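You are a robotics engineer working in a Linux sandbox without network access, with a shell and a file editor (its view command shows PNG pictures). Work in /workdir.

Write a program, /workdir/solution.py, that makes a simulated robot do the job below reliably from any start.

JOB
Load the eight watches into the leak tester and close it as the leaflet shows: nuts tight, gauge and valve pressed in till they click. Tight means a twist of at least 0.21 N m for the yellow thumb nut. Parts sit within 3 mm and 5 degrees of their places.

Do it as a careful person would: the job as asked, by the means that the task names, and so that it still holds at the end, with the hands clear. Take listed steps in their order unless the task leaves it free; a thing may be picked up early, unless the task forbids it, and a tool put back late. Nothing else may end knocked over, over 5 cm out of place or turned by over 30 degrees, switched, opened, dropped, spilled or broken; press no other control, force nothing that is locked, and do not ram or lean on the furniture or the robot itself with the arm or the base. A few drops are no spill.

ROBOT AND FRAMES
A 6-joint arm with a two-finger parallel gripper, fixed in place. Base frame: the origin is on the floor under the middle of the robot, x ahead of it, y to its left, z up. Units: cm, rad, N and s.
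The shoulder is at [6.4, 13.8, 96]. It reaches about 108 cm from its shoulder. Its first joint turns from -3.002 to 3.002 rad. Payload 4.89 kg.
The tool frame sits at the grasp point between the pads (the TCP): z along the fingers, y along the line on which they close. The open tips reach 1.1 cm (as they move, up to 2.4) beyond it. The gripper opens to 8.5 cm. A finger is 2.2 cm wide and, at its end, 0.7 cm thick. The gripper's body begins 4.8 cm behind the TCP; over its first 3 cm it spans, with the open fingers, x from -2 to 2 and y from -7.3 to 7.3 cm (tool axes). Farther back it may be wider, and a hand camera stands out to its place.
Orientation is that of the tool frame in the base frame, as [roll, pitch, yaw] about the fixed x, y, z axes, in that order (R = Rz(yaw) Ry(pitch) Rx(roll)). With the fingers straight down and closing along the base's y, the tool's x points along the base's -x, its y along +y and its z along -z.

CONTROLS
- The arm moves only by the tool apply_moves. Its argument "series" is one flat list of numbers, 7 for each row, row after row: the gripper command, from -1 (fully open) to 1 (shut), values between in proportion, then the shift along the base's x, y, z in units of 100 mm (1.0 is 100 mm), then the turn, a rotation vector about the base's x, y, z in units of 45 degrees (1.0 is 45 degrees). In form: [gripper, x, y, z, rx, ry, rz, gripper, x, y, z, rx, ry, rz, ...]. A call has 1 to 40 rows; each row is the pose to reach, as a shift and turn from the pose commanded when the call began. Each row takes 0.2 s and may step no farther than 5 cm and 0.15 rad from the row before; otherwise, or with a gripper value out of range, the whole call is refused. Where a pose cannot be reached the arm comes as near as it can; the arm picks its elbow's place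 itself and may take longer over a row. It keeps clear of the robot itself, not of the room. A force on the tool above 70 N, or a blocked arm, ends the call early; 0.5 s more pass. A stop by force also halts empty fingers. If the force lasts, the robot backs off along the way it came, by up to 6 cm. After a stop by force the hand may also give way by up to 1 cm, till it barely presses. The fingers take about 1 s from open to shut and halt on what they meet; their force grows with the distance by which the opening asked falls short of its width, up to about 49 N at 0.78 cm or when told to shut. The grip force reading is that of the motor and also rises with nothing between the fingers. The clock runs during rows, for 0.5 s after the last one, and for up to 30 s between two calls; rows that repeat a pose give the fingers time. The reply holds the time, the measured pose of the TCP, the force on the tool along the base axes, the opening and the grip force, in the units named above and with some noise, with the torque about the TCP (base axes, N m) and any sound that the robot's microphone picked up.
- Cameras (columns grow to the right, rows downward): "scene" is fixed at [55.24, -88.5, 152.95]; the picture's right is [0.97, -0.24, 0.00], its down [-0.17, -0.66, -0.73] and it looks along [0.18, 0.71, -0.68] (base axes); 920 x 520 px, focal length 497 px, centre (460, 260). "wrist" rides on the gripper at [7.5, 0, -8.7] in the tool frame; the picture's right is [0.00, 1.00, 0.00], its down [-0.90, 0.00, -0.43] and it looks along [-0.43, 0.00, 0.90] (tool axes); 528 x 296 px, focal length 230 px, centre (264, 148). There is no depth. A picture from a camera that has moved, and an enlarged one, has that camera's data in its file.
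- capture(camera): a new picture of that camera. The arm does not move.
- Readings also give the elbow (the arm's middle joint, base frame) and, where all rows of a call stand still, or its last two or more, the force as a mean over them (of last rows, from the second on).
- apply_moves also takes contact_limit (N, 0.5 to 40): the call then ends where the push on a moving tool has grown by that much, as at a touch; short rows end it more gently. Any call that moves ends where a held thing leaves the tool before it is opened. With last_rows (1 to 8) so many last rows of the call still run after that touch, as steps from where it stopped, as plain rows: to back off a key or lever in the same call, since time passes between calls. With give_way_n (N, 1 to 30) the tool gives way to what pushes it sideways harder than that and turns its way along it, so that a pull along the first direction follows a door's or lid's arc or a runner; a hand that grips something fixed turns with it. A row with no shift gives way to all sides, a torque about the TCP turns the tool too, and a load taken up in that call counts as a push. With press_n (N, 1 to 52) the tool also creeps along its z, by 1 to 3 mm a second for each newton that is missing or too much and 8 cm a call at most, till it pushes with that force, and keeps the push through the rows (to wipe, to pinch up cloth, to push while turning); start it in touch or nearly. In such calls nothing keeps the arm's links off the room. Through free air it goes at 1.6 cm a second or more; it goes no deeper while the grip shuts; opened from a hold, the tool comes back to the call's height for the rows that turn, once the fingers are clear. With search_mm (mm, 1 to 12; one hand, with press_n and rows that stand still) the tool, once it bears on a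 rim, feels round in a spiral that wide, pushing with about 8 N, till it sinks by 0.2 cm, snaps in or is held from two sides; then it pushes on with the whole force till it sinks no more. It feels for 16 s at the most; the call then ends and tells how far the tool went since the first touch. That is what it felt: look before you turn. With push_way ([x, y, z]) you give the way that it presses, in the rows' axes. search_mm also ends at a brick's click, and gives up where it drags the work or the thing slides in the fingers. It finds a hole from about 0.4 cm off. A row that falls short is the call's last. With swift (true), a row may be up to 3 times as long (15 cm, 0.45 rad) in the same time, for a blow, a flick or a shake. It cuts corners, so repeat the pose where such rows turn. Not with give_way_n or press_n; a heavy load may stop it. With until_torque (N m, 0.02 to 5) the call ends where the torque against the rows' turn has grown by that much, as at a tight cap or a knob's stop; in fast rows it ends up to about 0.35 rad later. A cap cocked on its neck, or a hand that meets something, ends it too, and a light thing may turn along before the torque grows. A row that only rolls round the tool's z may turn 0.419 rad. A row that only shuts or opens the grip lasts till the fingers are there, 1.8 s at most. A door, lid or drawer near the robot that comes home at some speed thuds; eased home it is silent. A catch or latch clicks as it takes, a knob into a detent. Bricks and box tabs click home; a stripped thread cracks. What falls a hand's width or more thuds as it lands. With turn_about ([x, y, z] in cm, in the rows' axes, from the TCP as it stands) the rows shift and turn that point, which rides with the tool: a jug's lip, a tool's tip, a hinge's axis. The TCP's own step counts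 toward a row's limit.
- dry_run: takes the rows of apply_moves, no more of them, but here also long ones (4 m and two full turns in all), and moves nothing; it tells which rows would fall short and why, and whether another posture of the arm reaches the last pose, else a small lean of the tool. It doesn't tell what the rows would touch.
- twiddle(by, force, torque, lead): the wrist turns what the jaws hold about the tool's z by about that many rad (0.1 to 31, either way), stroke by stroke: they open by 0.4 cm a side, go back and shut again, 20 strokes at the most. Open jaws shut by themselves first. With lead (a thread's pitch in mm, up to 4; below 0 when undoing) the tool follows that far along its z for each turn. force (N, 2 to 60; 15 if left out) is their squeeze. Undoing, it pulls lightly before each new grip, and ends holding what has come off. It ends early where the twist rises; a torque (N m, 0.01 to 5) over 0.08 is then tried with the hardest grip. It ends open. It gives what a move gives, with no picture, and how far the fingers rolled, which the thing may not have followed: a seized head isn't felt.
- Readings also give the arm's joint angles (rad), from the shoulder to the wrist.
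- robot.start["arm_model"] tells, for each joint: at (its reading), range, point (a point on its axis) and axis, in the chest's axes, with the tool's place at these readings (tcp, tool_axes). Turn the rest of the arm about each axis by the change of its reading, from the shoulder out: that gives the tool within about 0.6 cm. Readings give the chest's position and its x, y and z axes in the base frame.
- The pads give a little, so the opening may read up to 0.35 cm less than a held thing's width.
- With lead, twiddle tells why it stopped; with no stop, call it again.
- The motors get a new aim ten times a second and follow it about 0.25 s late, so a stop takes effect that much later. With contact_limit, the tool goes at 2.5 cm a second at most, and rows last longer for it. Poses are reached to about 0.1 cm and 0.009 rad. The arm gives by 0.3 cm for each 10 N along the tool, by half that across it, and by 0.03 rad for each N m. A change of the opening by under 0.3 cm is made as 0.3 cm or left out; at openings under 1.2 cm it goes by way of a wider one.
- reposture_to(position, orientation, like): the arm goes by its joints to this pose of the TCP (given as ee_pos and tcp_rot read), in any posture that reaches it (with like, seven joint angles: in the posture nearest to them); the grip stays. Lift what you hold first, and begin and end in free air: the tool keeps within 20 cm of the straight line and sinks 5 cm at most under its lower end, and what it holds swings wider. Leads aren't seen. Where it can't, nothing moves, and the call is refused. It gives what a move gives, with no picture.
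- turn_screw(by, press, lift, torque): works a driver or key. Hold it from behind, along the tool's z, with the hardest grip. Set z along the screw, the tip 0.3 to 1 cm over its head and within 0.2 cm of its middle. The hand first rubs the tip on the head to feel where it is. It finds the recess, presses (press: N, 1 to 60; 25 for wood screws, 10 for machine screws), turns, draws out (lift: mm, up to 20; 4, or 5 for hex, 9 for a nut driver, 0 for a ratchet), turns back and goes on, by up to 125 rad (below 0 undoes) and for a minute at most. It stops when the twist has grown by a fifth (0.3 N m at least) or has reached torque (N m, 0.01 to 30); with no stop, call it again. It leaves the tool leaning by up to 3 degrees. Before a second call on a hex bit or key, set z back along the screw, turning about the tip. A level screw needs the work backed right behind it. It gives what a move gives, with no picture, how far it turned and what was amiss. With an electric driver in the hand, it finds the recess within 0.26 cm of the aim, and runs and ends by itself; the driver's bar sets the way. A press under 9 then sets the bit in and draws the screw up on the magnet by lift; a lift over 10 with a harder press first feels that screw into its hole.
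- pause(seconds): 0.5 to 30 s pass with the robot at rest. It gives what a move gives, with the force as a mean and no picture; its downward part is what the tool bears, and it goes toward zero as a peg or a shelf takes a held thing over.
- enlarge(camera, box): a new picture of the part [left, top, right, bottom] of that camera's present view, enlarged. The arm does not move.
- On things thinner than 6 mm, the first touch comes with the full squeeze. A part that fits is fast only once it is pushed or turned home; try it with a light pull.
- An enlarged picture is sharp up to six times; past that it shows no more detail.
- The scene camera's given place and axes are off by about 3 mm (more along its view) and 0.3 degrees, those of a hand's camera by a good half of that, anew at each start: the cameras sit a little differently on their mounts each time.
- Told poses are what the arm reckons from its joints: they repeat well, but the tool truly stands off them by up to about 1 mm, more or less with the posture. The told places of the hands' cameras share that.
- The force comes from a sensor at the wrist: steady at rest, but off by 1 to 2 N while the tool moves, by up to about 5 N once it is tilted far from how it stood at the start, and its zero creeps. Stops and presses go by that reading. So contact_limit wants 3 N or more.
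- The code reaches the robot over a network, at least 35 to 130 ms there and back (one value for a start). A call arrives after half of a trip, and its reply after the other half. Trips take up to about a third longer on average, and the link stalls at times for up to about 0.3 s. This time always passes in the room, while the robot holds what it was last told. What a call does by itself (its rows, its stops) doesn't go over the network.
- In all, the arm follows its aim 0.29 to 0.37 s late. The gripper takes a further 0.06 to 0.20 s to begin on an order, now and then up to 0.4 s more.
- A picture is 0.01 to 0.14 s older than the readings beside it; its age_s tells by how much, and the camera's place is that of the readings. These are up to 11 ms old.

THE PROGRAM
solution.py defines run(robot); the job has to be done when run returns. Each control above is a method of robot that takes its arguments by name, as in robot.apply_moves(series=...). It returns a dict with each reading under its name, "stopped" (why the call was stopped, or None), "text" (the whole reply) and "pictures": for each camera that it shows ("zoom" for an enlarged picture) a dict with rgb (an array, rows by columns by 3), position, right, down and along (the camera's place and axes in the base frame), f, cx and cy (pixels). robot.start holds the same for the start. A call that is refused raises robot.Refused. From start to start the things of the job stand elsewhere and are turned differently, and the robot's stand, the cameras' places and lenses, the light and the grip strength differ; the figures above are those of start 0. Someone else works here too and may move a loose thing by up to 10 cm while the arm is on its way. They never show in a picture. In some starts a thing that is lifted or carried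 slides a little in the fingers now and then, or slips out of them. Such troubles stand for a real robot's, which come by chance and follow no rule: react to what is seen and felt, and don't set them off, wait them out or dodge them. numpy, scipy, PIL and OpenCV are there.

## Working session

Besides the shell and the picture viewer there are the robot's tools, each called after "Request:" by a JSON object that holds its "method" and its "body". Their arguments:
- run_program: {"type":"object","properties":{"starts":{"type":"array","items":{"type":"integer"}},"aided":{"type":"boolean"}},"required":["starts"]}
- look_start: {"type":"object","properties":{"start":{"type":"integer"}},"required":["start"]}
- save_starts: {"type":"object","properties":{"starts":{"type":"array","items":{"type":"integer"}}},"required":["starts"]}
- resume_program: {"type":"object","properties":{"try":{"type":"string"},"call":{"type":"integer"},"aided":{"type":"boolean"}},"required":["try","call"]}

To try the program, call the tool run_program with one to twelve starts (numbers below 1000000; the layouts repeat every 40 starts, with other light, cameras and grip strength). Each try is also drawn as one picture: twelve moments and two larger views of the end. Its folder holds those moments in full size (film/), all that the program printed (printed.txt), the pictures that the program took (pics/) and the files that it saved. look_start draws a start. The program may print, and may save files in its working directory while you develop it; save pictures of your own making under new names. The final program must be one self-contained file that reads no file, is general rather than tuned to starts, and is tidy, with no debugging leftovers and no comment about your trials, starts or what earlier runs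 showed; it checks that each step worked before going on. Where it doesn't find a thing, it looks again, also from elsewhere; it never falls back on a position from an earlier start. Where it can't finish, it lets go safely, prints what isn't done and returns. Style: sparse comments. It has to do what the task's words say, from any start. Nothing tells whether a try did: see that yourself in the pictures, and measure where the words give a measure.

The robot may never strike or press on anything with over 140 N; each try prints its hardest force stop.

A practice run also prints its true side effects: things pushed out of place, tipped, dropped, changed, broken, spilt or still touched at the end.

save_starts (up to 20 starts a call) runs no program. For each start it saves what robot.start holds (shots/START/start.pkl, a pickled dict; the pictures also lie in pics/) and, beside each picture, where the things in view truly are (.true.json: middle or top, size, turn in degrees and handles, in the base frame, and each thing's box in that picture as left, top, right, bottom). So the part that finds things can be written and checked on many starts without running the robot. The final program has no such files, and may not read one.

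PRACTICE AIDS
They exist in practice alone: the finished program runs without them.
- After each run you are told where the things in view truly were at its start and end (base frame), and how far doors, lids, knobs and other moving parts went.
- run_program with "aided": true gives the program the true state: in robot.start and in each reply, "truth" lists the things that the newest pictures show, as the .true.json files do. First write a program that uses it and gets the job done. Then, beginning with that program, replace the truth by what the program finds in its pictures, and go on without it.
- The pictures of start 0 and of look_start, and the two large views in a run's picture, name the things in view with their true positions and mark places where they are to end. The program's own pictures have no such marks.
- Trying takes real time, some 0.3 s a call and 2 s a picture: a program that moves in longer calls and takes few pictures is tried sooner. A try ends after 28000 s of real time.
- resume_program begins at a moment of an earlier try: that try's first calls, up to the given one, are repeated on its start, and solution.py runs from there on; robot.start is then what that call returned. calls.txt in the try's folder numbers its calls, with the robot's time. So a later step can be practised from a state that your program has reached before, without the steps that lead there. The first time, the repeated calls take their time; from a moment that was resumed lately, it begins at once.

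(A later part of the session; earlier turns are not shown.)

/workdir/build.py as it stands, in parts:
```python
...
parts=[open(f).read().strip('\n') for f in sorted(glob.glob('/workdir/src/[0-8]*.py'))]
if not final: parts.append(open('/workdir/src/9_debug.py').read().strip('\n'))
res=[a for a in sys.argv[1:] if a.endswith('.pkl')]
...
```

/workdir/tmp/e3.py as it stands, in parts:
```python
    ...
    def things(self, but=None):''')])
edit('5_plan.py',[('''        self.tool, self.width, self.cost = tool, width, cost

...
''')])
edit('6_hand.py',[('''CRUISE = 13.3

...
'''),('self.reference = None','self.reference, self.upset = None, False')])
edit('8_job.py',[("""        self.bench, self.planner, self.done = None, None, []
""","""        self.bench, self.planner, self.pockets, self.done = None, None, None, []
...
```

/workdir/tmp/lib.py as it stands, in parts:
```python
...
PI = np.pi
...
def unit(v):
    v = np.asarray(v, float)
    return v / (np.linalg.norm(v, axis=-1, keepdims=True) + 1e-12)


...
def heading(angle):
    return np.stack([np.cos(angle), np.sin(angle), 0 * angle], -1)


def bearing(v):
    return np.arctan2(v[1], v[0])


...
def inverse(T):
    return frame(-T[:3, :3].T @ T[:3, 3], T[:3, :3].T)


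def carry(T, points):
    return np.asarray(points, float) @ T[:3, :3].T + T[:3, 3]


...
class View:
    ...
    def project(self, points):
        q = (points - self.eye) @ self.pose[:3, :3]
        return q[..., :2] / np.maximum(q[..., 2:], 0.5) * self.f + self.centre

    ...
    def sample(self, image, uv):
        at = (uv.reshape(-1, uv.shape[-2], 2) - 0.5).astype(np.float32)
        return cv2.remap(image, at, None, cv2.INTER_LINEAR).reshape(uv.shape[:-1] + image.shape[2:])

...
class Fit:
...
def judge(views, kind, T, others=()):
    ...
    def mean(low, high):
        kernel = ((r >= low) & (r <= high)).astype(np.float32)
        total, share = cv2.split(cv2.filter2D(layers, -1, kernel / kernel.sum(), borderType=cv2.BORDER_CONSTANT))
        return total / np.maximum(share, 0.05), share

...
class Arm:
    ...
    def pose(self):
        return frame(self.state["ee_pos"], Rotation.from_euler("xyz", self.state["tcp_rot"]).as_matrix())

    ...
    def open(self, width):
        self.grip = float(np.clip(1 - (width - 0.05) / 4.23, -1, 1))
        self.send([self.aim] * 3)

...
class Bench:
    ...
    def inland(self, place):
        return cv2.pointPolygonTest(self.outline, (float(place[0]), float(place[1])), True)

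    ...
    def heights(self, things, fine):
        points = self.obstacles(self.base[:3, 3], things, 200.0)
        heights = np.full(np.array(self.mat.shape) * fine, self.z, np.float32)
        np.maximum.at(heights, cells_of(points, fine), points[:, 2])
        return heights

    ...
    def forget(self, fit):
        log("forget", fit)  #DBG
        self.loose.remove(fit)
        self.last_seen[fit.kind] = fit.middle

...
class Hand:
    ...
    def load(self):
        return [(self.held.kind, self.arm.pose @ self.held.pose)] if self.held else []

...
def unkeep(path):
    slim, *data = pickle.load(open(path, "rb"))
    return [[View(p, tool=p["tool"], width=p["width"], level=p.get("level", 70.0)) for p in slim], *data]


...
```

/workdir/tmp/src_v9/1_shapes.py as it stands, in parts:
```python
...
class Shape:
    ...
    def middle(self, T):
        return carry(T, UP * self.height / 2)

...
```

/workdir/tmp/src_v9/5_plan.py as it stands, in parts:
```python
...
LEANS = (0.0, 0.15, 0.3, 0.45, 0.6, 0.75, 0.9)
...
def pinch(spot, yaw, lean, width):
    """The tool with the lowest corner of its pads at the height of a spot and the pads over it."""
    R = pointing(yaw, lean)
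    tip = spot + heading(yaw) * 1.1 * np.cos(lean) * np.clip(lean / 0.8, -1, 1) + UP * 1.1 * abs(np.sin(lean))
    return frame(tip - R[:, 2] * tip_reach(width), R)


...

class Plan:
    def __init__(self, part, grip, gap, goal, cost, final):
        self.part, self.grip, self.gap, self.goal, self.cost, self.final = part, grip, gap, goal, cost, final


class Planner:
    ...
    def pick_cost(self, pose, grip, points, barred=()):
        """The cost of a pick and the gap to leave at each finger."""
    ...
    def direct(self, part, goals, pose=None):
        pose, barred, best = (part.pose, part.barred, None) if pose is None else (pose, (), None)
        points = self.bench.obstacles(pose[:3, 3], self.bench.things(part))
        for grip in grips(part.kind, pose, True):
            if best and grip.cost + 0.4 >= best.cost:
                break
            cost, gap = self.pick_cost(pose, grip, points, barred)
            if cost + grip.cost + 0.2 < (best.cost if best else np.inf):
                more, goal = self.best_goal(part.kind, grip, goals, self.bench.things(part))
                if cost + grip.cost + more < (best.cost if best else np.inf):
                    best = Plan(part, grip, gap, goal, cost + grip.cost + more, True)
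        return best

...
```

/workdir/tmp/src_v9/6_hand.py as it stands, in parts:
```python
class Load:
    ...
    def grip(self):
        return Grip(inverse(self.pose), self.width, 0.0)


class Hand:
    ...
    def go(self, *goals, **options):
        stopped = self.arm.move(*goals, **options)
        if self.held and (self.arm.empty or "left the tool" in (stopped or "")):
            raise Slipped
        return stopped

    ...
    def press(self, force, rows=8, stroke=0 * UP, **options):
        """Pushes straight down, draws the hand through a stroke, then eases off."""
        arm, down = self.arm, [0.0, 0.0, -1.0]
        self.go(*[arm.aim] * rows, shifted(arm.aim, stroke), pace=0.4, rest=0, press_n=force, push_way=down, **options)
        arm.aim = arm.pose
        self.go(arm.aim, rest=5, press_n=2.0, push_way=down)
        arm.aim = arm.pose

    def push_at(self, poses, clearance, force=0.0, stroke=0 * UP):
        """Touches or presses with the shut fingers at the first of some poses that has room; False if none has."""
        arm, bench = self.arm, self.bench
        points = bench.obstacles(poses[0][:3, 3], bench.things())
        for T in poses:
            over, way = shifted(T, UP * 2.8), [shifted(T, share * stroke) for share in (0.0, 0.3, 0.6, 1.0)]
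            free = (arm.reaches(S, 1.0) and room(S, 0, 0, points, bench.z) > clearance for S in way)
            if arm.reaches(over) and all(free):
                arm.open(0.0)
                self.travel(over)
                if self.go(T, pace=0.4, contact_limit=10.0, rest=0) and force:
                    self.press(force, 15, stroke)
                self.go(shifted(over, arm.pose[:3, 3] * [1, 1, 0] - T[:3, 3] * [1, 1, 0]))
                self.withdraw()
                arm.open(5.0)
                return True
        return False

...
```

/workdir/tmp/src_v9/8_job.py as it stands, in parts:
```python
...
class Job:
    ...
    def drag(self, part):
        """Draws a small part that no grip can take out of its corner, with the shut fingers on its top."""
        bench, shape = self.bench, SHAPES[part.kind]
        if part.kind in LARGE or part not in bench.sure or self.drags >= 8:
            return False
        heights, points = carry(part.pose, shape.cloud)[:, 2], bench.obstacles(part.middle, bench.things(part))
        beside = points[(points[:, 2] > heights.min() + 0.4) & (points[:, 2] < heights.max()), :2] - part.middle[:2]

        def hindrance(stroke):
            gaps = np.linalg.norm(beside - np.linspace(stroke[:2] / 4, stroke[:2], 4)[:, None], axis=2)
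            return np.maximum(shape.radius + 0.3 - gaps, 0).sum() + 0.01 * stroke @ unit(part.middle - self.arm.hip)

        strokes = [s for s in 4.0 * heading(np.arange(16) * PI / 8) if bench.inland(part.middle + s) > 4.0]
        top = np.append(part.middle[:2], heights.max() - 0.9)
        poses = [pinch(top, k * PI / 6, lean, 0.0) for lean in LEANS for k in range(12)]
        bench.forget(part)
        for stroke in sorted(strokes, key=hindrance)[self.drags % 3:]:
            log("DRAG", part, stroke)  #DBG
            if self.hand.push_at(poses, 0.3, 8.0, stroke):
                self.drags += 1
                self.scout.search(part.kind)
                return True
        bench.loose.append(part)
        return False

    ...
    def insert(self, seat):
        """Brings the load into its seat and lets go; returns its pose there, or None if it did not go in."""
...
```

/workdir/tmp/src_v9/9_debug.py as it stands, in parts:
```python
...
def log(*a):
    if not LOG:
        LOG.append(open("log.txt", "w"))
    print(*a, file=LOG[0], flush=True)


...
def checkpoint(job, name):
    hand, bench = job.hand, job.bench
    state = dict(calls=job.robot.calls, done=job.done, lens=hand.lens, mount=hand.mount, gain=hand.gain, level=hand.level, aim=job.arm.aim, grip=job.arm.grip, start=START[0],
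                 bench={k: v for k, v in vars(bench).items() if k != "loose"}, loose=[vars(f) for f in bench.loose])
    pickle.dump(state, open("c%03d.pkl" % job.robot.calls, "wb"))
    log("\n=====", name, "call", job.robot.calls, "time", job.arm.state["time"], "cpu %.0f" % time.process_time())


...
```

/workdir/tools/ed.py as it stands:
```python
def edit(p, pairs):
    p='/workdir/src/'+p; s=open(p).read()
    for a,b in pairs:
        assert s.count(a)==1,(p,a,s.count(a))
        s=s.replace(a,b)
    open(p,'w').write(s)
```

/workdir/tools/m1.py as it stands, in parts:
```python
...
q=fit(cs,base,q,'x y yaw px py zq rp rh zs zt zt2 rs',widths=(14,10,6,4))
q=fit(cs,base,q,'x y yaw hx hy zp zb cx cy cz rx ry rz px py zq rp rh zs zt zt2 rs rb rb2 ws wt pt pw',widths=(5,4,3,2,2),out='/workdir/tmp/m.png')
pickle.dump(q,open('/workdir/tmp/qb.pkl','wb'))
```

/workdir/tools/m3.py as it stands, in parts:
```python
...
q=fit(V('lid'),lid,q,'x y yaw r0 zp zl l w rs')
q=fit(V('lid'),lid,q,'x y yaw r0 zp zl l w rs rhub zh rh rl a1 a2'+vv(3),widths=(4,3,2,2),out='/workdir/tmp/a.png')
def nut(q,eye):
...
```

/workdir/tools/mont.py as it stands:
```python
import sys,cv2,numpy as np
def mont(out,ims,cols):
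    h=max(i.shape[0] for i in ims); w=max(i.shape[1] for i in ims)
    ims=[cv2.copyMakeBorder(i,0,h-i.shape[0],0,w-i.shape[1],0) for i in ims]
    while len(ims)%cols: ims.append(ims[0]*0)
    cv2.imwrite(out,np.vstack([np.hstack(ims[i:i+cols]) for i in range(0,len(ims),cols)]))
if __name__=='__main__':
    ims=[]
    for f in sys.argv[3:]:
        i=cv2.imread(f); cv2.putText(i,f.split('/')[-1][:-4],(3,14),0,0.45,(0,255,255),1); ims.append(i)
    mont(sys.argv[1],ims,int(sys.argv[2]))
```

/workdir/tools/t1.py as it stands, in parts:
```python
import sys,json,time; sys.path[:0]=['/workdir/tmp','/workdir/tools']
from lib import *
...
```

```bash
cd /workdir && sed -n 1,346p src/2_vision.py
```

```text
class View:
    """A picture with its camera; mount is the hand camera's offset from its given place."""

    def __init__(self, picture, mount=None, gain=1.0, tool=None, width=8.5, level=70.0):
        self.rgb, self.level = (picture["rgb"] * gain).astype(np.float32), level
        self.size = np.array(self.rgb.shape[1::-1])
        self.f, self.centre = picture["f"], np.array([picture["cx"], picture["cy"]])
        axes = np.column_stack([picture[k] for k in ("right", "down", "along")])
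        self.given = frame(picture["position"], Rotation.from_matrix(axes).as_matrix())
        self.tool, self.hand = tool, hand_boxes(width)
        self.cache = {}
        self.remount(np.eye(4) if mount is None else mount)

    def remount(self, mount):
        self.pose = self.given @ mount
        self.eye = self.pose[:3, 3]

    def project(self, points):
        q = (points - self.eye) @ self.pose[:3, :3]
        return q[..., :2] / np.maximum(q[..., 2:], 0.5) * self.f + self.centre

    def scale(self, point):
        return self.f / max((point - self.eye) @ self.pose[:3, 2], 1.0)

    def inside(self, uv, border=3):
        return ((uv > border) & (uv < self.size - border)).all(-1)

    def sample(self, image, uv):
        at = (uv.reshape(-1, uv.shape[-2], 2) - 0.5).astype(np.float32)
        return cv2.remap(image, at, None, cv2.INTER_LINEAR).reshape(uv.shape[:-1] + image.shape[2:])

    def behind_hand(self, points):
        if self.tool is None:
            return np.zeros(len(points), bool)
        local = carry(inverse(self.tool), points)[:, None]
        d = carry(inverse(self.tool), self.eye) - local + 1e-9
        boxes = self.hand[:-2]
        ta, tb = (boxes[:, 0] - 0.05 - local) / d, (boxes[:, 1] + 0.05 - local) / d
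        enter, leave = np.minimum(ta, tb).max(2), np.maximum(ta, tb).min(2)
        return (np.minimum(leave, 1) > np.maximum(enter, 0)).any(1)

    def sees(self, points, others=()):
        seen = self.inside(self.project(points)) & ~self.behind_hand(points)
        for kind, T in others:
            back = inverse(T)
            seen &= ~SHAPES[kind].hides(carry(back, points), carry(back, self.eye), 0.06)
        return seen

    def edges(self, kind, T, others=()):
        shape, eye = SHAPES[kind], carry(inverse(T), self.eye)
        P, tangent = shape.facing(eye)
        free = ~shape.hides(P, eye, -0.04)
        P, tangent = P[free], tangent[free]
        if shape.skin is not None:
            P, tangent = (np.vstack(pair) for pair in zip((P, tangent), shape.silhouette(eye)))
        P, tangent = carry(T, P), tangent @ T[:3, :3].T
        seen = self.sees(P, others)
        P, tangent = P[seen], tangent[seen]
        uv = self.project(P)
        along = unit(self.project(P + 0.01 * tangent) - uv)
        return P, uv, np.stack([-along[:, 1], along[:, 0]], 1)

    def grain(self, blur):
        """Edge direction (as a doubled angle) times a saturating edge strength."""
        blur = 2 ** (round(2 * np.log2(max(blur, 1.0))) / 2)
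        if blur not in self.cache:
            smooth = cv2.GaussianBlur(self.rgb, (0, 0), blur)
            gx, gy = (cv2.Sobel(smooth, -1, *d) * blur / 8 for d in ((1, 0), (0, 1)))
            xx, xy, yy = (gx * gx).sum(2), (gx * gy).sum(2), (gy * gy).sum(2)
            floor = 2 * np.sqrt(np.median(xx + yy)) + 3
            self.cache[blur] = np.dstack([xx - yy, 2 * xy]) / (xx + yy + floor ** 2)[..., None]
        return self.cache[blur]

    def strength(self, uv, normal, blur):
        doubled = np.stack([normal[:, 0] ** 2 - normal[:, 1] ** 2, 2 * normal.prod(1)], 1)
        return (self.sample(self.grain(blur), uv) * doubled).sum(-1)

    def offsets(self, uv, normal, reach):
        """How far along each normal the nearest clear edge lies, and whether there is one."""
        if "smooth" not in self.cache:
            self.cache["smooth"] = cv2.GaussianBlur(self.rgb, (0, 0), 0.7)
        s = np.arange(-reach - 1.5, reach + 1.6, 0.5)
        line = uv[:, None] + s[:, None] * normal[:, None]
        side = normal[:, None, ::-1] * [1, -1]
        profile = sum(self.sample(self.cache["smooth"], line + k * side) for k in (-1, 0, 1)) / 3
        g, s = np.linalg.norm(profile[:, 2:] - profile[:, :-2], axis=2), s[1:-1]
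        before, mid, after = g[:, :-2], g[:, 1:-1], g[:, 2:]
        peaks = mid * ((mid >= before) & (mid > after))
        at = np.arange(len(g)), (peaks / (peaks + 12) * np.exp(-(s[1:-1] / reach) ** 2 / 2)).argmax(1)
        shift = (before[at] - after[at]) / np.minimum(before[at] - 2 * mid[at] + after[at], -1e-6) / 4
        found = s[1:-1][at[1]] + shift
        clear = self.strength(uv + found[:, None] * normal, normal, 1.0) > 0.12
        return found, clear & (peaks[at] > 2)

    def slopes(self, P, normal):
        """How far each edge moves along its normal for a shift of its point."""
        q = (P - self.eye) @ self.pose[:3, :3]
        local = np.column_stack([normal, -(normal * q[:, :2]).sum(1) / q[:, 2]]) * self.f / q[:, 2:]
        return local @ self.pose[:3, :3].T

    def mask(self, name):
        if name not in self.cache:
            hue, sat, value = cv2.split(cv2.cvtColor(cv2.GaussianBlur(self.rgb, (0, 0), 0.8), cv2.COLOR_RGB2HSV))
            mat = (hue > 125) & (hue < 192) & (sat > 0.2)
            level = self.level = np.median(value[mat]) if mat.mean() > 0.25 else self.level
            masks = {"mat": mat, "bare": ~mat,
                     "red": ((hue > 340) | (hue < 15)) & (sat > 0.42) & (value > 25),
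                     "orange": (hue > 15) & (hue < 39) & (sat > 0.5) & (value > 40),
                     "gold": (hue > 36) & (hue < 72) & (sat > 0.3) & (value > 35),
                     "brass": (hue > 22) & (hue < 110) & (sat > 0.25),
                     "blue": (hue > 198) & (hue < 245) & (sat > 0.45) & (value > 30),
                     "white": (sat < 0.25) & (value > min(1.15 * level, 150)),
                     "cream": ~mat & (sat < 0.45) & (value > min(level, 130)),
                     "pale": (sat < 0.33) & (value > 0.9 * level), "dark": value < 1.1 * level,
                     "grey": (sat < 0.33) | (value < 0.45 * level)}
            self.cache.update({k: m.astype(np.float32) for k, m in masks.items()})
        return self.cache[name]

    def uncovered(self, things):
        free = np.ones(self.rgb.shape[:2], np.float32)
        pieces = [carry(T, piece) for kind, T in things for piece in SHAPES[kind].pieces]
        if self.tool is not None:
            pieces += [carry(self.tool, box_corners(box)) for box in self.hand[[0, 1, 2, 4, 5, 6]]]
        for piece in pieces:
            uv = self.project(piece)
            if abs(uv).max() < 2e4:
                cv2.fillConvexPoly(free, cv2.convexHull(uv.astype(np.int32)), 0)
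        return cv2.erode(free, np.ones((5, 5), np.uint8))

    def plan(self, image, z, step):
        """An image redrawn as seen from above at height z, with the place of each cell."""
        corners = np.array([[0, 0], [1, 0], [0, 1], [1, 1]]) * self.size
        rays = np.column_stack([(corners - self.centre) / self.f, np.ones(4)]) @ self.pose[:3, :3].T
        ground = self.eye[:2] + rays[:, :2] / np.maximum(-rays[:, 2:], 0.15) * (self.eye[2] - z)
        low, high = np.clip(ground.min(0), -30, 125), np.clip(ground.max(0), -30, 125)
        low[1], high[1] = np.clip([ground[:, 1].min(), ground[:, 1].max()], -120, 120)
        x, y = np.meshgrid(*(np.arange(a - step, b + step, step) for a, b in zip(low, high)), indexing="ij")
        places = np.dstack([x, y, np.full_like(x, z)])
        return self.sample(image, self.project(places)), places


class Fit:
    """A part's pose with the share of its edges (support) and colours that agree."""

    def __init__(self, kind, pose, support=0.0, colour=0.0, seen=0, rank=0.0):
        self.kind, self.pose, self.support, self.colour, self.seen = kind, pose, support, colour, seen
        self.rank, self.scale, self.inspected, self.barred = rank, 0.0, False, []

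    @property
    def middle(self):
        return SHAPES[self.kind].middle(self.pose)

    @property
    def merit(self):
        return self.support * min(1.0, self.colour / 0.8) * min(1.0, self.seen / 30)

    @property
    def evidence(self):
        return (self.merit - 0.4) * self.seen ** 0.3
    #DBG
    def __repr__(self):  #DBG
        return "%s%s s%.2f c%.2f n%d" % (self.kind, show(self.pose), self.support, self.colour, self.seen)  #DBG


FLAT = (1.0, 1.0, 0.02, 0.003, 0.003, 0.3)
LEVEL = (1.0, 1.0, 0.5, 0.003, 0.003, 0.3)
LOOSE = (1.0, 1.0, 0.3, 0.1, 0.1, 0.3)
FREE = (1.0, 1.0, 1.0, 0.3, 0.3, 0.3)


def grid(reach, count, first=(1, 0, 0), second=(0, 1, 0)):
    a, b = np.meshgrid(*[np.linspace(-reach, reach, count)] * 2)
    return np.outer(a, first) + np.outer(b, second)


def scan(views, kind, poses, shifts, step, others=(), keep=1):
    results = []
    for T in poses:
        scores = []
        for view in views:
            P, _, normal = view.edges(kind, T, others)
            if len(P) >= 10:
                thin = slice(None, None, len(P) * len(views) // 150 + 1)
                blur = 0.55 * step * view.scale(T[:3, 3])
                scores.append(view.strength(view.project(P[thin] + shifts[:, None]), normal[thin], blur).mean(1))
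        if scores:
            score = np.sum(scores, 0)
            results.append((score.max(), shifted(T, shifts[score.argmax()])))
    return [T for _, T in sorted(results, key=lambda r: -r[0])[:keep]]


def refine(views, kind, T, spread=FLAT, others=(), reach=0.25):
    """Pulls a pose onto the edges; spread is how far it may shift and turn along each axis."""
    pivot = SHAPES[kind].middle(T)
    start, x, prior = T, np.zeros(6), np.diag(np.array(spread, float) ** -2)
    for share in (1.0, 0.6, 0.3, 0.15, 0.1):
        rows, gaps, widths = [], [], []
        for view in views:
            P, uv, normal = view.edges(kind, T, others)
            if len(P):
                width = np.clip(share * reach * view.scale(pivot), 1.5, 25)
                gap, found = view.offsets(uv, normal, width)
                slope = view.slopes(P, normal)[found]
                rows.append(np.hstack([slope, np.cross(P[found] - pivot - x[:3], slope)]))
                gaps.append(gap[found])
                widths.append(np.full(found.sum(), max(0.5, width / 4)))
        if sum(map(len, gaps)) < 8:
            return Fit(kind, T)
        x = x + robust_step(np.vstack(rows), np.concatenate(gaps), np.concatenate(widths), prior, x)
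        T = shifted(about(pivot, x[3:]) @ start, x[:3])
    return judge(views, kind, T, others)


def robust_step(rows, gaps, widths, prior, x):
    step = np.zeros(len(x))
    for _ in range(6):
        weight = min(1.0, 60 / len(gaps)) / (widths ** 2 + (gaps - rows @ step) ** 2)
        step = np.linalg.solve(rows.T * weight @ rows + prior, rows.T * weight @ gaps - prior @ x)
    return step


def judge(views, kind, T, others=()):
    hits, colours, shape = [], [], SHAPES[kind]
    for view in views:
        _, uv, normal = view.edges(kind, T, others)
        if len(uv):
            slack = max(0.8, 0.035 * view.scale(T[:3, 3]))
            gap, found = view.offsets(uv, normal, 2 * slack)
            hits += list(found & (abs(gap) < slack))
        eye = carry(inverse(T), view.eye)
        for name, P, face in shape.paint:
            P = carry(T, P[((unit(eye - P) * face).sum(1) > 0.3) & ~shape.hides(P, eye, -0.04)])
            P = P[view.sees(P, others)]
            if len(P):
                colours += list(view.sample(view.mask(name), view.project(P)))
    return Fit(kind, T, np.mean(hits) if hits else 0.0, np.mean(colours) if colours else 1.0, len(hits))


# Tilt, height of the stem's tip, and the distance from there to the bulk, of parts on their side.
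LYING = {"valve": [(1.446, 0.66, 3.1)], "gauge": [(0.835, 0.24, 2.6), (1.59, 2.25, 2.8)]}


def lying(spot, yaw, tilt, height, middle):
    R = turned(UP * yaw) @ turned([0, tilt, 0])
    return frame(spot + UP * height - R[:, 2] * [middle, middle, 0], R)


def resting(kind, place, bench):
    shape, spot = SHAPES[kind], np.array([place[0], place[1], bench])
    count = 1 if shape.period is None else int(np.ceil(shape.period * max(shape.radius, 3) / 0.7))
    poses = [frame(spot, yaw=k * (shape.period or 0) / count) for k in range(count)]
    if kind == "ring":
        poses.append(frame(spot + UP * 1.3))
    if kind in ("nut", "valve", "gauge"):
        poses += [overturned(kind, T) for T in poses]
    return poses + [lying(spot, a, *way) for a in np.arange(24) * PI / 12 for way in LYING.get(kind, ())]


def match(view, kind, place, bench, reach=0.9, others=()):
    keep = 4 if kind in ("nut", "valve", "gauge") else 2
    starts = scan([view], kind, resting(kind, place, bench), grid(reach, 11), reach / 5, others, keep)
    fits = [settle([view], kind, T, others) for T in starts]
    return max(fits, key=lambda fit: fit.merit, default=Fit(kind, np.eye(4)))


def settle(views, kind, T, others=(), reach=0.3):
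    free = kind == "ring" or tilt_of(T) > 0.1
    return refine(views, kind, T, (1.0, 1.0, 0.1, 0.03, 0.03, 0.3) if free else FLAT, others=others, reach=reach)


def refit(views, kind, T, others=(), measured=False):
    """The best fit near a pose at rest; a pose measured from several sides is kept while it fits."""
    fits = [settle(views, kind, T, others, reach) for reach in (0.1, 0.3)]
    if measured and fits[0].support > 0.6:
        return fits[0]
    if max(fit.merit for fit in fits) < 0.88:
        spins = [about(fits[0].middle, UP * k * 0.25 / SHAPES[kind].radius) @ T for k in range(-6, 7)]
        starts = scan(views[:1], kind, spins, grid(0.75, 11), 0.15, others, keep=2)
        fits += [settle(views, kind, S, others, 0.15) for S in starts]
    return max(fits, key=lambda fit: fit.support if measured else fit.merit)


def orientations(kind):
    step = PI / 20 if kind in LARGE else PI / 10
    steepest = PI / 2 if kind in ("spacer", "barrel") else 1.3 if kind in LARGE else PI
    spins = np.arange(0.0, SHAPES[kind].period or step, step)
    for tilt in np.arange(0.0, steepest + 0.01, step):
        count = max(1, round(2 * PI * np.sin(tilt) / step))
        for towards, spin in product(np.arange(count) * 2 * PI / count, spins):
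            yield turned(heading(towards) * tilt) @ turned(UP * spin)


def polish(views, kind, T, others, reach):
    T = refine(views, kind, T, FREE, others, reach).pose
    return refine(views, kind, T, FREE, others, 0.2)


def lookalikes(views, fit, others):
    heights = {WAISTS[fit.kind], SHAPES[fit.kind].height / 2} if fit.kind in SMALL else ()
    return [polish(views, fit.kind, overturned(fit.kind, fit.pose, height), others, 0.5) for height in heights]


def locate(views, kind, middle, others):
    """Fits of a part that lies in any way about a point, apart from the known ones."""
    step, count = (1.1, 9) if kind in LARGE else (0.45, 7)
    shifts = np.vstack([grid(step * (count - 1) / 2, count) + UP * step * k for k in range(-2, 3)])
    for T in (T for other, T in others if other == kind):
        shifts = shifts[np.linalg.norm(middle + shifts - SHAPES[kind].middle(T), axis=1) > 0.9]
    poses = (frame(middle - R[:, 2] * SHAPES[kind].height / 2, R) for R in orientations(kind))
    fits = [polish(views, kind, T, others, step) for T in scan(views, kind, poses, shifts, step, keep=14)]
    for fit in sorted(fits, key=lambda fit: -fit.support)[:3] if kind in SMALL else []:
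        fits += lookalikes(views, fit, others)
        level = about(fit.middle, np.cross(fit.pose[:3, 2], UP) * np.sign(fit.pose[2, 2])) @ fit.pose
        for T, reach in product((level, shifted(level, -UP * 0.3)), (0.2, 0.4)):
            fits.append(polish(views, kind, refine(views, kind, T, LEVEL, others, reach).pose, others, 0.15))
    return fits


def blobs(mask, places, least, most):
    step = places[1, 0, 0] - places[0, 0, 0]
    mask = cv2.morphologyEx(mask.astype(np.uint8), cv2.MORPH_OPEN, np.ones((3, 3)))
    mask = cv2.morphologyEx(mask, cv2.MORPH_CLOSE, np.ones((5, 5)))
    circles = map(cv2.minEnclosingCircle, cv2.findContours(mask, cv2.RETR_EXTERNAL, cv2.CHAIN_APPROX_SIMPLE)[0])
    return [places[0, 0] + [row * step, column * step, 0]
            for (column, row), radius in sorted(circles, key=lambda c: -c[1]) if least < radius * step < most]


def changed(view, before, places):
    """Where two pictures from the same standpoint differ, on a plan, whatever their exposure."""
    now, then = (cv2.GaussianBlur(v.sample(v.rgb, v.project(places)), (0, 0), 1.0) for v in (view, before))
    for k in range(3):
        levels = [np.percentile(image[..., k], np.arange(10, 81, 5)) for image in (then, now)]
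        then[..., k] = np.polyval(np.polyfit(*levels, 1), then[..., k])
    ceiling = np.minimum(then.max((0, 1)), now.max((0, 1)))
    now, then = np.minimum(now, ceiling), np.minimum(then, ceiling)
    low, high = cv2.erode(then, np.ones((3, 3))), cv2.dilate(then, np.ones((3, 3)))
    return (np.maximum(now - high, low - now) > 6 + 0.05 * then).any(2)


def placed(views, kind, goal, others):
    turns = np.arange(8) * PI / 28 if kind == "nut" else [0.0]
    starts = scan(views[:1], kind, [goal @ frame(yaw=a) for a in turns], grid(0.8, 9, UP, 0 * UP), 0.15, others, keep=2)
    fits = [refine(views, kind, T, LOOSE, others=others, reach=reach) for T in [goal] + starts for reach in (0.1, 0.35)]
    return max(fits, key=lambda fit: fit.support)
```

```bash
cd /workdir && cat > tmp/t20.py <<'EOF'
import sys, glob; sys.path[:0]=['/workdir/tmp','/workdir/tools']
import lib
from lib import *
lib.log=lambda *a: None
out=[]
for f in sorted(glob.glob('runs/0[23]*/k*_grip_watch.pkl')):
    try: views,kind,T,*_=unkeep(f)
    except Exception as e: continue
    view=views[0]
    loc=inverse(view.tool)@T
    if abs(loc[1,1])<0.95 or loc[2,2]>-0.985: continue
    side = np.sign(carry(inverse(T), view.eye)[0])
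    y, z = np.meshgrid(np.linspace(0.25, 1.15, 21), np.linspace(0.45, 0.75, 7))
    patch = view.sample(view.rgb, view.project(carry(T, np.dstack([side * (1.65 + 0 * y), side * y, z]))))
    flanks = np.stack([patch[:, :4].mean(1), patch[:, -4:].mean(1)])
    contrast = np.linalg.norm(patch[:, 8:13].mean(1) - flanks, axis=2).min(0).mean()
    y, z = np.meshgrid(np.linspace(-1.6, 1.6, 129), np.linspace(1.2, -0.4, 41))
    big = view.sample(view.rgb, view.project(carry(T, np.dstack([side * (1.65 + 0 * y), side * y, z]))))
    out.append((contrast,f,big))
out.sort(key=lambda o:o[0])
import pickle; pickle.dump(out,open('tmp/crowns.pkl','wb'))
print(len(out), np.histogram([o[0] for o in out],[0,3,6,9,12,15,18,21,24,27,30,300])[0])
from mont import mont
ims=[]
for k,(c,f,b) in enumerate(out):
    if 7<c<26:
        im=cv2.resize(np.clip(b,0,255).astype(np.uint8)[...,::-1],None,fx=1.5,fy=1.5)
        cv2.putText(im,'%d:%.0f'%(k,c),(2,56),0,0.4,(0,255,255),1); ims.append(im)
print(len(ims)); mont('tmp/a.png',ims,7)
EOF
python3 tmp/t20.py
```

```text
620 [246  67  28   6   6   3   3   4  15   6 236]
50
```

View /workdir/tmp/a.png

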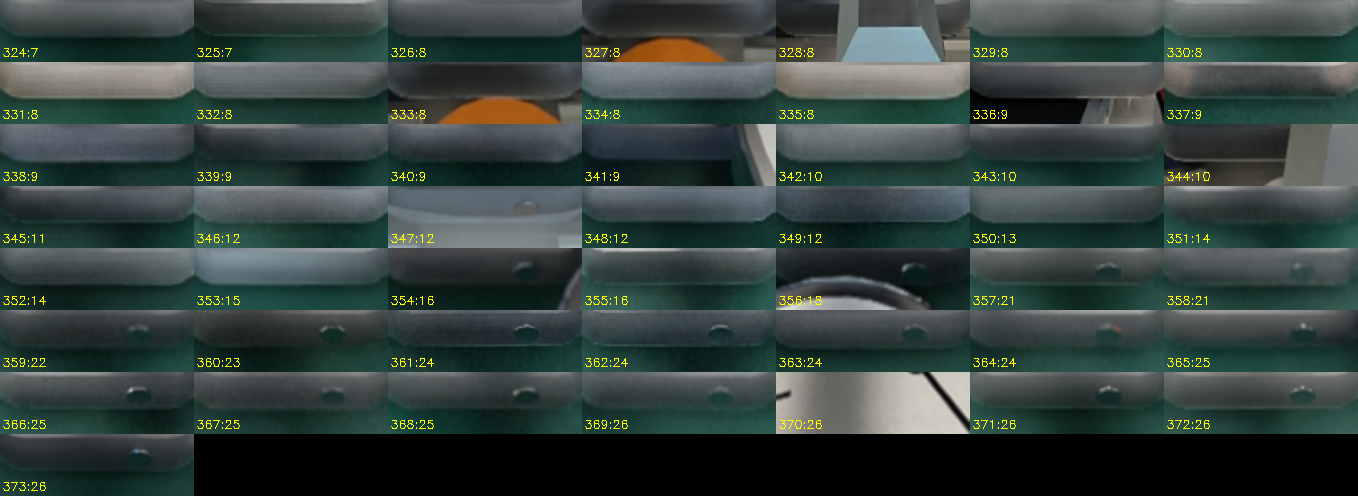

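```bash
cd /workdir && cat > tmp/t21.py <<'EOF'
import sys, pickle; sys.path[:0]=['/workdir/tmp','/workdir/tools']
import numpy as np, cv2
from mont import mont
out=pickle.load(open('tmp/crowns.pkl','rb'))
ys=np.linspace(-1.6,1.6,129); zs=np.linspace(1.2,-0.4,41)
def metric(b, deg=2):
    b=cv2.GaussianBlur(b,(0,0),1.5)
    p=b[(zs>0.35)&(zs<0.85)][:,(ys>0.0)&(ys<1.25)]
    t=np.linspace(-1,1,p.shape[1]); A=np.vander(t,deg+1)
    q=p.transpose(1,0,2).reshape(len(t),-1)
    r=q-A@np.linalg.lstsq(A,q,rcond=None)[0]
    return np.sqrt((r**2).mean())
lab=np.array([(o[0]>17 and k!=370) or k in (347,354) for k,o in enumerate(out)])
for deg in (2,3):
    m=np.array([metric(o[2],deg) for o in out])
    print(deg, 'no:',[(int(k),round(float(m[k]),2)) for k in np.where(~lab)[0][np.argsort(-m[~lab])][:12]])
    print('   yes:',[(int(k),round(float(m[k]),2)) for k in np.where(lab)[0][np.argsort(m[lab])][:10]])
m=np.array([metric(o[2],3) for o in out])
ks=list(np.where(~lab)[0][np.argsort(-m[~lab])][:14])+list(np.where(lab)[0][np.argsort(m[lab])][:21])
ims=[]
for k in ks:
    im=cv2.resize(np.clip(out[k][2],0,255).astype(np.uint8)[...,::-1],None,fx=1.5,fy=1.5)
    cv2.putText(im,'%d:%.1f'%(k,m[k]),(2,56),0,0.4,(0,255,255),1); ims.append(im)
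mont('tmp/a.png',ims,7)
EOF
python3 tmp/t21.py
```

```text
2 no: [(370, 22.09), (318, 13.11), (344, 12.46), (328, 7.86), (341, 7.58), (113, 4.47), (311, 4.06), (337, 2.62), (167, 2.57), (171, 2.38), (287, 1.74), (86, 1.67)]
   yes: [(347, 2.32), (359, 3.28), (357, 3.31), (362, 3.47), (369, 3.54), (363, 3.6), (361, 3.75), (389, 3.82), (376, 3.84), (382, 3.93)]
3 no: [(370, 18.72), (344, 11.88), (318, 10.27), (328, 6.82), (341, 3.63), (113, 2.95), (167, 2.46), (337, 2.12), (171, 1.62), (311, 1.33), (95, 1.26), (227, 1.23)]
   yes: [(347, 2.15), (359, 3.04), (357, 3.08), (362, 3.18), (369, 3.26), (389, 3.36), (363, 3.42), (376, 3.44), (361, 3.54), (358, 3.58)]
```

View /workdir/tmp/a.png

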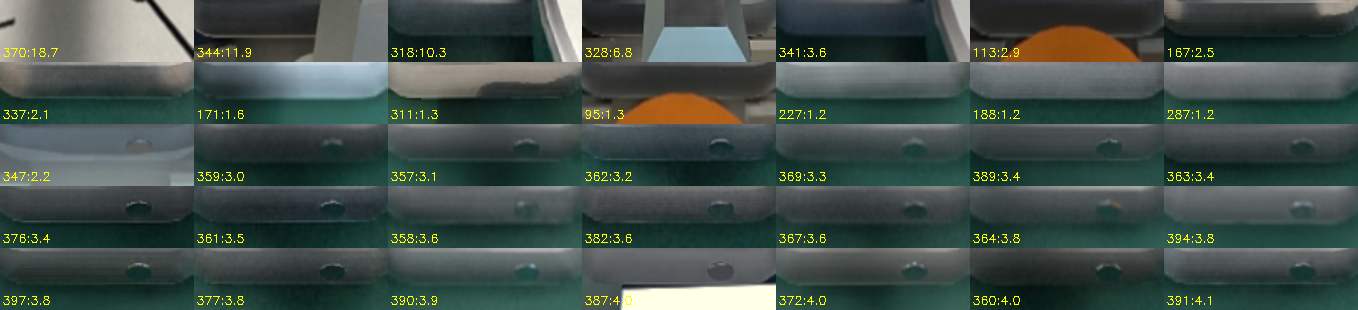

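```bash
cd /workdir && cat > tmp/t22.py <<'EOF'
import sys, glob; sys.path[:0]=['/workdir/tmp','/workdir/tools']
import lib, pickle
from lib import *
lib.log=lambda *a: None
def score(view,T):
    side = np.sign(carry(inverse(T), view.eye)[0])
    y, z = np.meshgrid(np.linspace(0.05, 1.25, 49), np.linspace(0.4, 0.8, 11), indexing="ij")
    patch = view.sample(view.rgb, view.project(carry(T, np.dstack([side * (1.65 + 0 * y), side * y, z]))))
    patch = cv2.GaussianBlur(patch, (0, 0), 1.5).reshape(len(y), -1)
    shading = np.vander(y[:, 0], 4) @ np.polyfit(y[:, 0], patch, 3)
    spot = min(np.sqrt(np.mean((patch[22:31].mean(0) - flank.mean(0)) ** 2)) for flank in (patch[8:14], patch[39:45]))
    return side, np.std(patch - shading), spot
res={}
for tag in ('grip','hand'):
    out=[]
    for f in sorted(glob.glob('runs/0[23]*/k*_%s_watch.pkl'%tag)):
        try: views,kind,T,*_=unkeep(f)
        except Exception as e: continue
        view=views[0]
        loc=inverse(view.tool)@T
        if abs(loc[1,1])<0.95 or loc[2,2]>-0.985: continue
        if tag=='hand' and judge(views,'watch',T).support<0.7: continue
        side,a,b=score(view,T)
        y, z = np.meshgrid(np.linspace(-1.6, 1.6, 129), np.linspace(1.2, -0.4, 41))
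        big = view.sample(view.rgb, view.project(carry(T, np.dstack([side * (1.65 + 0 * y), side * y, z]))))
        out.append((np.sqrt(a*b),f,big,side,a,b))
    out.sort(key=lambda o:o[0]); res[tag]=out
    print(tag,len(out), np.histogram([o[0] for o in out],[0,1,1.5,2,2.5,3,3.5,4,4.5,5,6,7,8,300])[0])
from mont import mont
ims=[]
for tag,out in res.items():
  for k,(c,f,b,s,a,bb) in enumerate(out):
    if 2.3<c<6.5:
        im=cv2.resize(np.clip(b,0,255).astype(np.uint8)[...,::-1],None,fx=1.5,fy=1.5)
        cv2.putText(im,'%s %.1f (%.1f %.1f) %d'%(tag[0],c,a,bb,s),(2,56),0,0.4,(0,255,255),1); ims.append(im)
print(len(ims)); mont('tmp/a.png',ims,7)
EOF
python3 tmp/t22.py
```

```text
grip 620 [206  92  38   7   5   1   1   2   0   0   8  11 249]
hand 568 [180  92  32  13  14   2  12  10  20  39  29  23 102]
128
```

View /workdir/tmp/a.png

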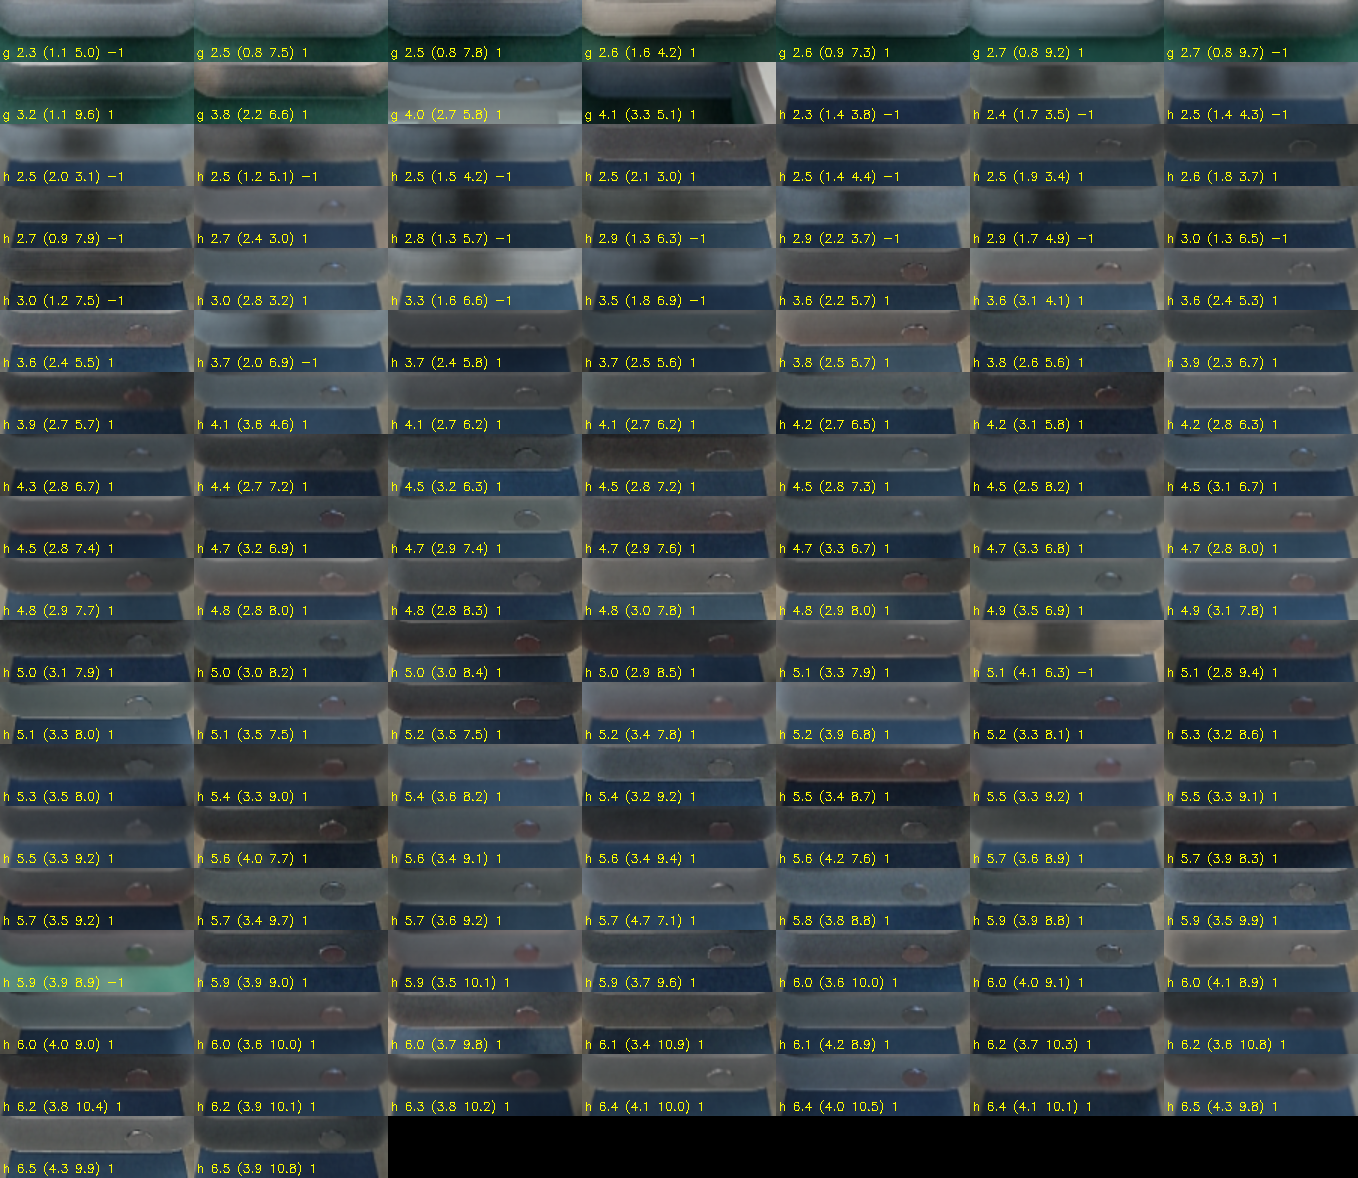

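```bash
cd /workdir && grep -n "def hand_boxes" -A18 src/1_shapes.py; cat > tmp/e1.py <<'EOF'
import sys; sys.path.insert(0,'tools')
from ed import edit
edit('2_vision.py',[('''    y, z = np.meshgrid(np.linspace(0.25, 1.15, 21), np.linspace(0.45, 0.75, 7))
    patch = view.sample(view.rgb, view.project(carry(T, np.dstack([side * (1.65 + 0 * y), side * y, z]))))
    flanks = np.stack([patch[:, :4].mean(1), patch[:, -4:].mean(1)])
    contrast = np.linalg.norm(patch[:, 8:13].mean(1) - flanks, axis=2).min(0).mean()
    log("crown %.1f side %d" % (contrast, side))  #DBG
    return side if contrast > 13 else -side
''','''    y, z = np.meshgrid(np.linspace(0.05, 1.25, 49), np.linspace(0.4, 0.8, 11), indexing="ij")
    patch = view.sample(view.rgb, view.project(carry(T, np.dstack([side * (1.65 + 0 * y), side * y, z]))))
    patch = cv2.GaussianBlur(patch, (0, 0), 1.5).reshape(len(y), -1)
    detail = np.std(patch - np.vander(y[:, 0], 4) @ np.polyfit(y[:, 0], patch, 3))
    contrast = min(np.sqrt(np.mean((patch[22:31].mean(0) - rim.mean(0)) ** 2)) for rim in (patch[8:14], patch[39:45]))
    log("crown %.1f side %d" % (np.sqrt(detail * contrast), side))  #DBG
    return side if detail * contrast > 21 else -side
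''')])
edit('5_plan.py',[('''class Plan:
''','''def crown_in_view(T, points):
    """Whether the hand camera can see the near side of a watch that is taken with a tool pose."""
    sight = carry(T, np.linspace((2.1, -0.6, 1.0), (7.5, 0.0, -8.7), 24))
    return not len(points) or cKDTree(sight).query(points)[0].min() > 0.8


class Plan:
'''),('''                break
            cost, gap = self.pick_cost(pose, grip, points, barred)
''','''                break
            if part.kind == "watch" and not crown_in_view(pose @ grip.tool, points):
                continue
            cost, gap = self.pick_cost(pose, grip, points, barred)
''')])
edit('6_hand.py',[('''        """Touches or presses with the shut fingers at the first of some poses that has room; False if none has."""''',
'''        """Touches, presses or sweeps with the shut fingers from the first pose that has room; False if none has."""'''),
('''                if self.go(T, pace=0.4, contact_limit=10.0, rest=0) and force:
                    self.press(force, 15, stroke)
''','''                touched = self.go(T, pace=0.4, contact_limit=10.0, rest=0)
                if touched and force:
                    self.press(force, 15, stroke)
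                elif stroke.any():
                    self.go(way[-1], pace=0.4, contact_limit=5.0)
''')])
edit('8_job.py',[('''        """Draws a small part that no grip can take out of its corner, with the shut fingers on its top."""''',
'''        """Moves a small part that no grip can take out of its corner, with the shut fingers behind it or on it."""'''),
('''        strokes = [s for s in 4.0 * heading(np.arange(16) * PI / 8) if bench.inland(part.middle + s) > 4.0]
        top = np.append(part.middle[:2], heights.max() - 0.9)
        poses = [pinch(top, k * PI / 6, lean, 0.0) for lean in LEANS for k in range(12)]
        bench.forget(part)
        for stroke in sorted(strokes, key=hindrance)[self.drags % 3:]:
            log("DRAG", part, stroke)  #DBG
            if self.hand.push_at(poses, 0.3, 8.0, stroke):
''','''        strokes = [s for s in 4.0 * heading(np.arange(16) * PI / 8) if bench.inland(part.middle + s) > 4.0]
        top, foot = (np.append(part.middle[:2], z) for z in (heights.max() - 0.9, heights.min() + 0.35))
        on_top = [pinch(top, k * PI / 6, lean, 0.0) for lean in LEANS for k in range(12)]
        bench.forget(part)
        for stroke in sorted(strokes, key=hindrance)[self.drags % 3:]:
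            log("DRAG", part, stroke)  #DBG
            behind = [pinch(foot - unit(stroke) * (shape.radius + 1.5), bearing(stroke) + k * PI / 2, lean, 0.0)
                      for lean in LEANS[:3] for k in (1, 3, 0, 2)]
            if self.hand.push_at(behind, 0.25, 8.0, 1.3 * stroke) or self.hand.push_at(on_top, 0.3, 8.0, stroke):
''')])
edit('9_debug.py',[('loose=[vars(f) for f in bench.loose])','loose=[dict(vars(f), barred=[]) for f in bench.loose])')])
EOF
python3 tmp/e1.py; cat > tmp/cfg5.py <<'EOF'
_steps = Job.steps
Job.steps = lambda self: _steps(self)[:7]
EOF
python3 build.py tmp/cfg5.py fast runs/037_start169/c406.pkl; grep "gauge" runs/037_start177/log.txt | head -3 | cut -c1-150
```

```text
326:def hand_boxes(width):
327-    w, tip = width / 2, tip_reach(width)
328-    wide = 6.3 + 0.12 * width
329-    finger = [((-1.1, w, tip - 3.8), (1.1, w + 0.72, tip)),
330-              ((-0.8, w + 0.7, tip - 3.8), (0.8, w + 1.4, tip - 0.55)),
331-              ((-1.45, max(w - 0.5, 0), tip - 6.3), (1.45, w + 3.0, tip - 3.8)),
332-              ((-1.9, 0.5, -9.8), (1.9, wide, tip - 6.3))]
333-    other = [((lo[0], -hi[1], lo[2]), (hi[0], -lo[1], hi[2])) for lo, hi in finger]
334-    body = [((-2.0, -2.0, -9.8), (2.0, 2.0, -4.8)), ((-3.8, -3.8, -20.0), (3.8, 3.8, -9.8)),
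335-            ((5.7, -1.4, -12.0), (9.4, 1.4, -8.2)), ((-5.8, -5.8, -30.0), (5.8, 5.8, -19.0))]
336-    return np.array(finger + other + body)
337-
338-
339-def box_corners(box):
340-    return np.array([(x, y, z) for x in box[:, 0] for y in box[:, 1] for z in box[:, 2]])
   gauge[89.34 -19.19 76.09 y-3.8 t89.2] s0.55 c1.00 n89 r0.83 
```

Request:
{"method": "resume_program", "body": {"try": "037_start169", "call": 406}}

```text
start 169: the program ran to its end; ended at 1489 s after 256 calls; force stops 0; side effects: none; picture: runs/038_start169/film.png
truly, at the start (base frame, cm): red sealing ring middle [86.9, 23.3, 75.5], turned 17.0 degrees; clear pressure barrel middle [85.5, 4.2, 77.5], turned 87.0 degrees; blue pressure lid middle [86.0, -40.1, 75.7], turned 166.0 degrees; carousel disc middle [66.7, 22.4, 74.8], turned -36.0 degrees; orange spacer middle [67.1, -11.8, 74.6], turned -64.0 degrees; sealed grey watch middle [65.5, -33.8, 74.5], turned -107.0 degrees; sealed grey watch middle [62.5, -40.8, 74.5], turned -132.0 degrees; sealed grey watch middle [79.7, -56.1, 74.5], turned -105.0 degrees; sealed grey watch middle [87.3, -57.9, 74.5], turned -177.0 degrees; carousel disc middle [68.3, 2.0, 74.8], turned -91.0 degrees; orange spacer middle [60.6, -14.0, 74.6], turned 36.0 degrees; sealed grey watch middle [67.4, -20.7, 74.5], turned 1.0 degrees; sealed grey watch middle [69.7, -44.0, 74.5], turned -73.0 degrees; sealed grey watch middle [64.6, -72.8, 74.5], turned -121.0 degrees; sealed grey watch middle [69.6, -59.8, 74.5], turned -73.0 degrees; yellow thumb nut middle [61.5, -58.5, 74.9], turned 91.0 degrees
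truly, at the end (base frame, cm): red sealing ring middle [81.0, -18.3, 75.8], turned -20.0 degrees; clear pressure barrel middle [85.5, 4.2, 77.5], turned 87.0 degrees; blue pressure lid middle [86.0, -40.1, 75.7], turned 166.0 degrees; carousel disc middle [81.0, -18.5, 77.6], turned -1.0 degrees; orange spacer middle [80.9, -18.5, 81.8], turned -87.0 degrees; sealed grey watch middle [77.1, -18.4, 77.7], turned 179.0 degrees; sealed grey watch middle [81.0, -14.5, 77.7], turned 90.0 degrees; sealed grey watch middle [81.0, -22.5, 80.5], turned -90.0 degrees; sealed grey watch middle [77.1, -18.5, 80.5], turned -180.0 degrees; carousel disc middle [81.0, -18.6, 80.4], turned -90.0 degrees; sealed grey watch middle [81.0, -14.6, 80.5], turned 89.0 degrees; sealed grey watch middle [84.9, -18.5, 80.5], turned 0.0 degrees; yellow thumb nut middle [61.5, -58.5, 74.9], turned 91.0 degrees; yellow thumb nut middle [85.2, -66.9, 74.9], turned -106.0 degrees; yellow thumb nut middle [70.7, -53.5, 74.9], turned 98.0 degrees; pressure gauge middle [61.2, -46.1, 75.8], turned -163.0 degrees
```

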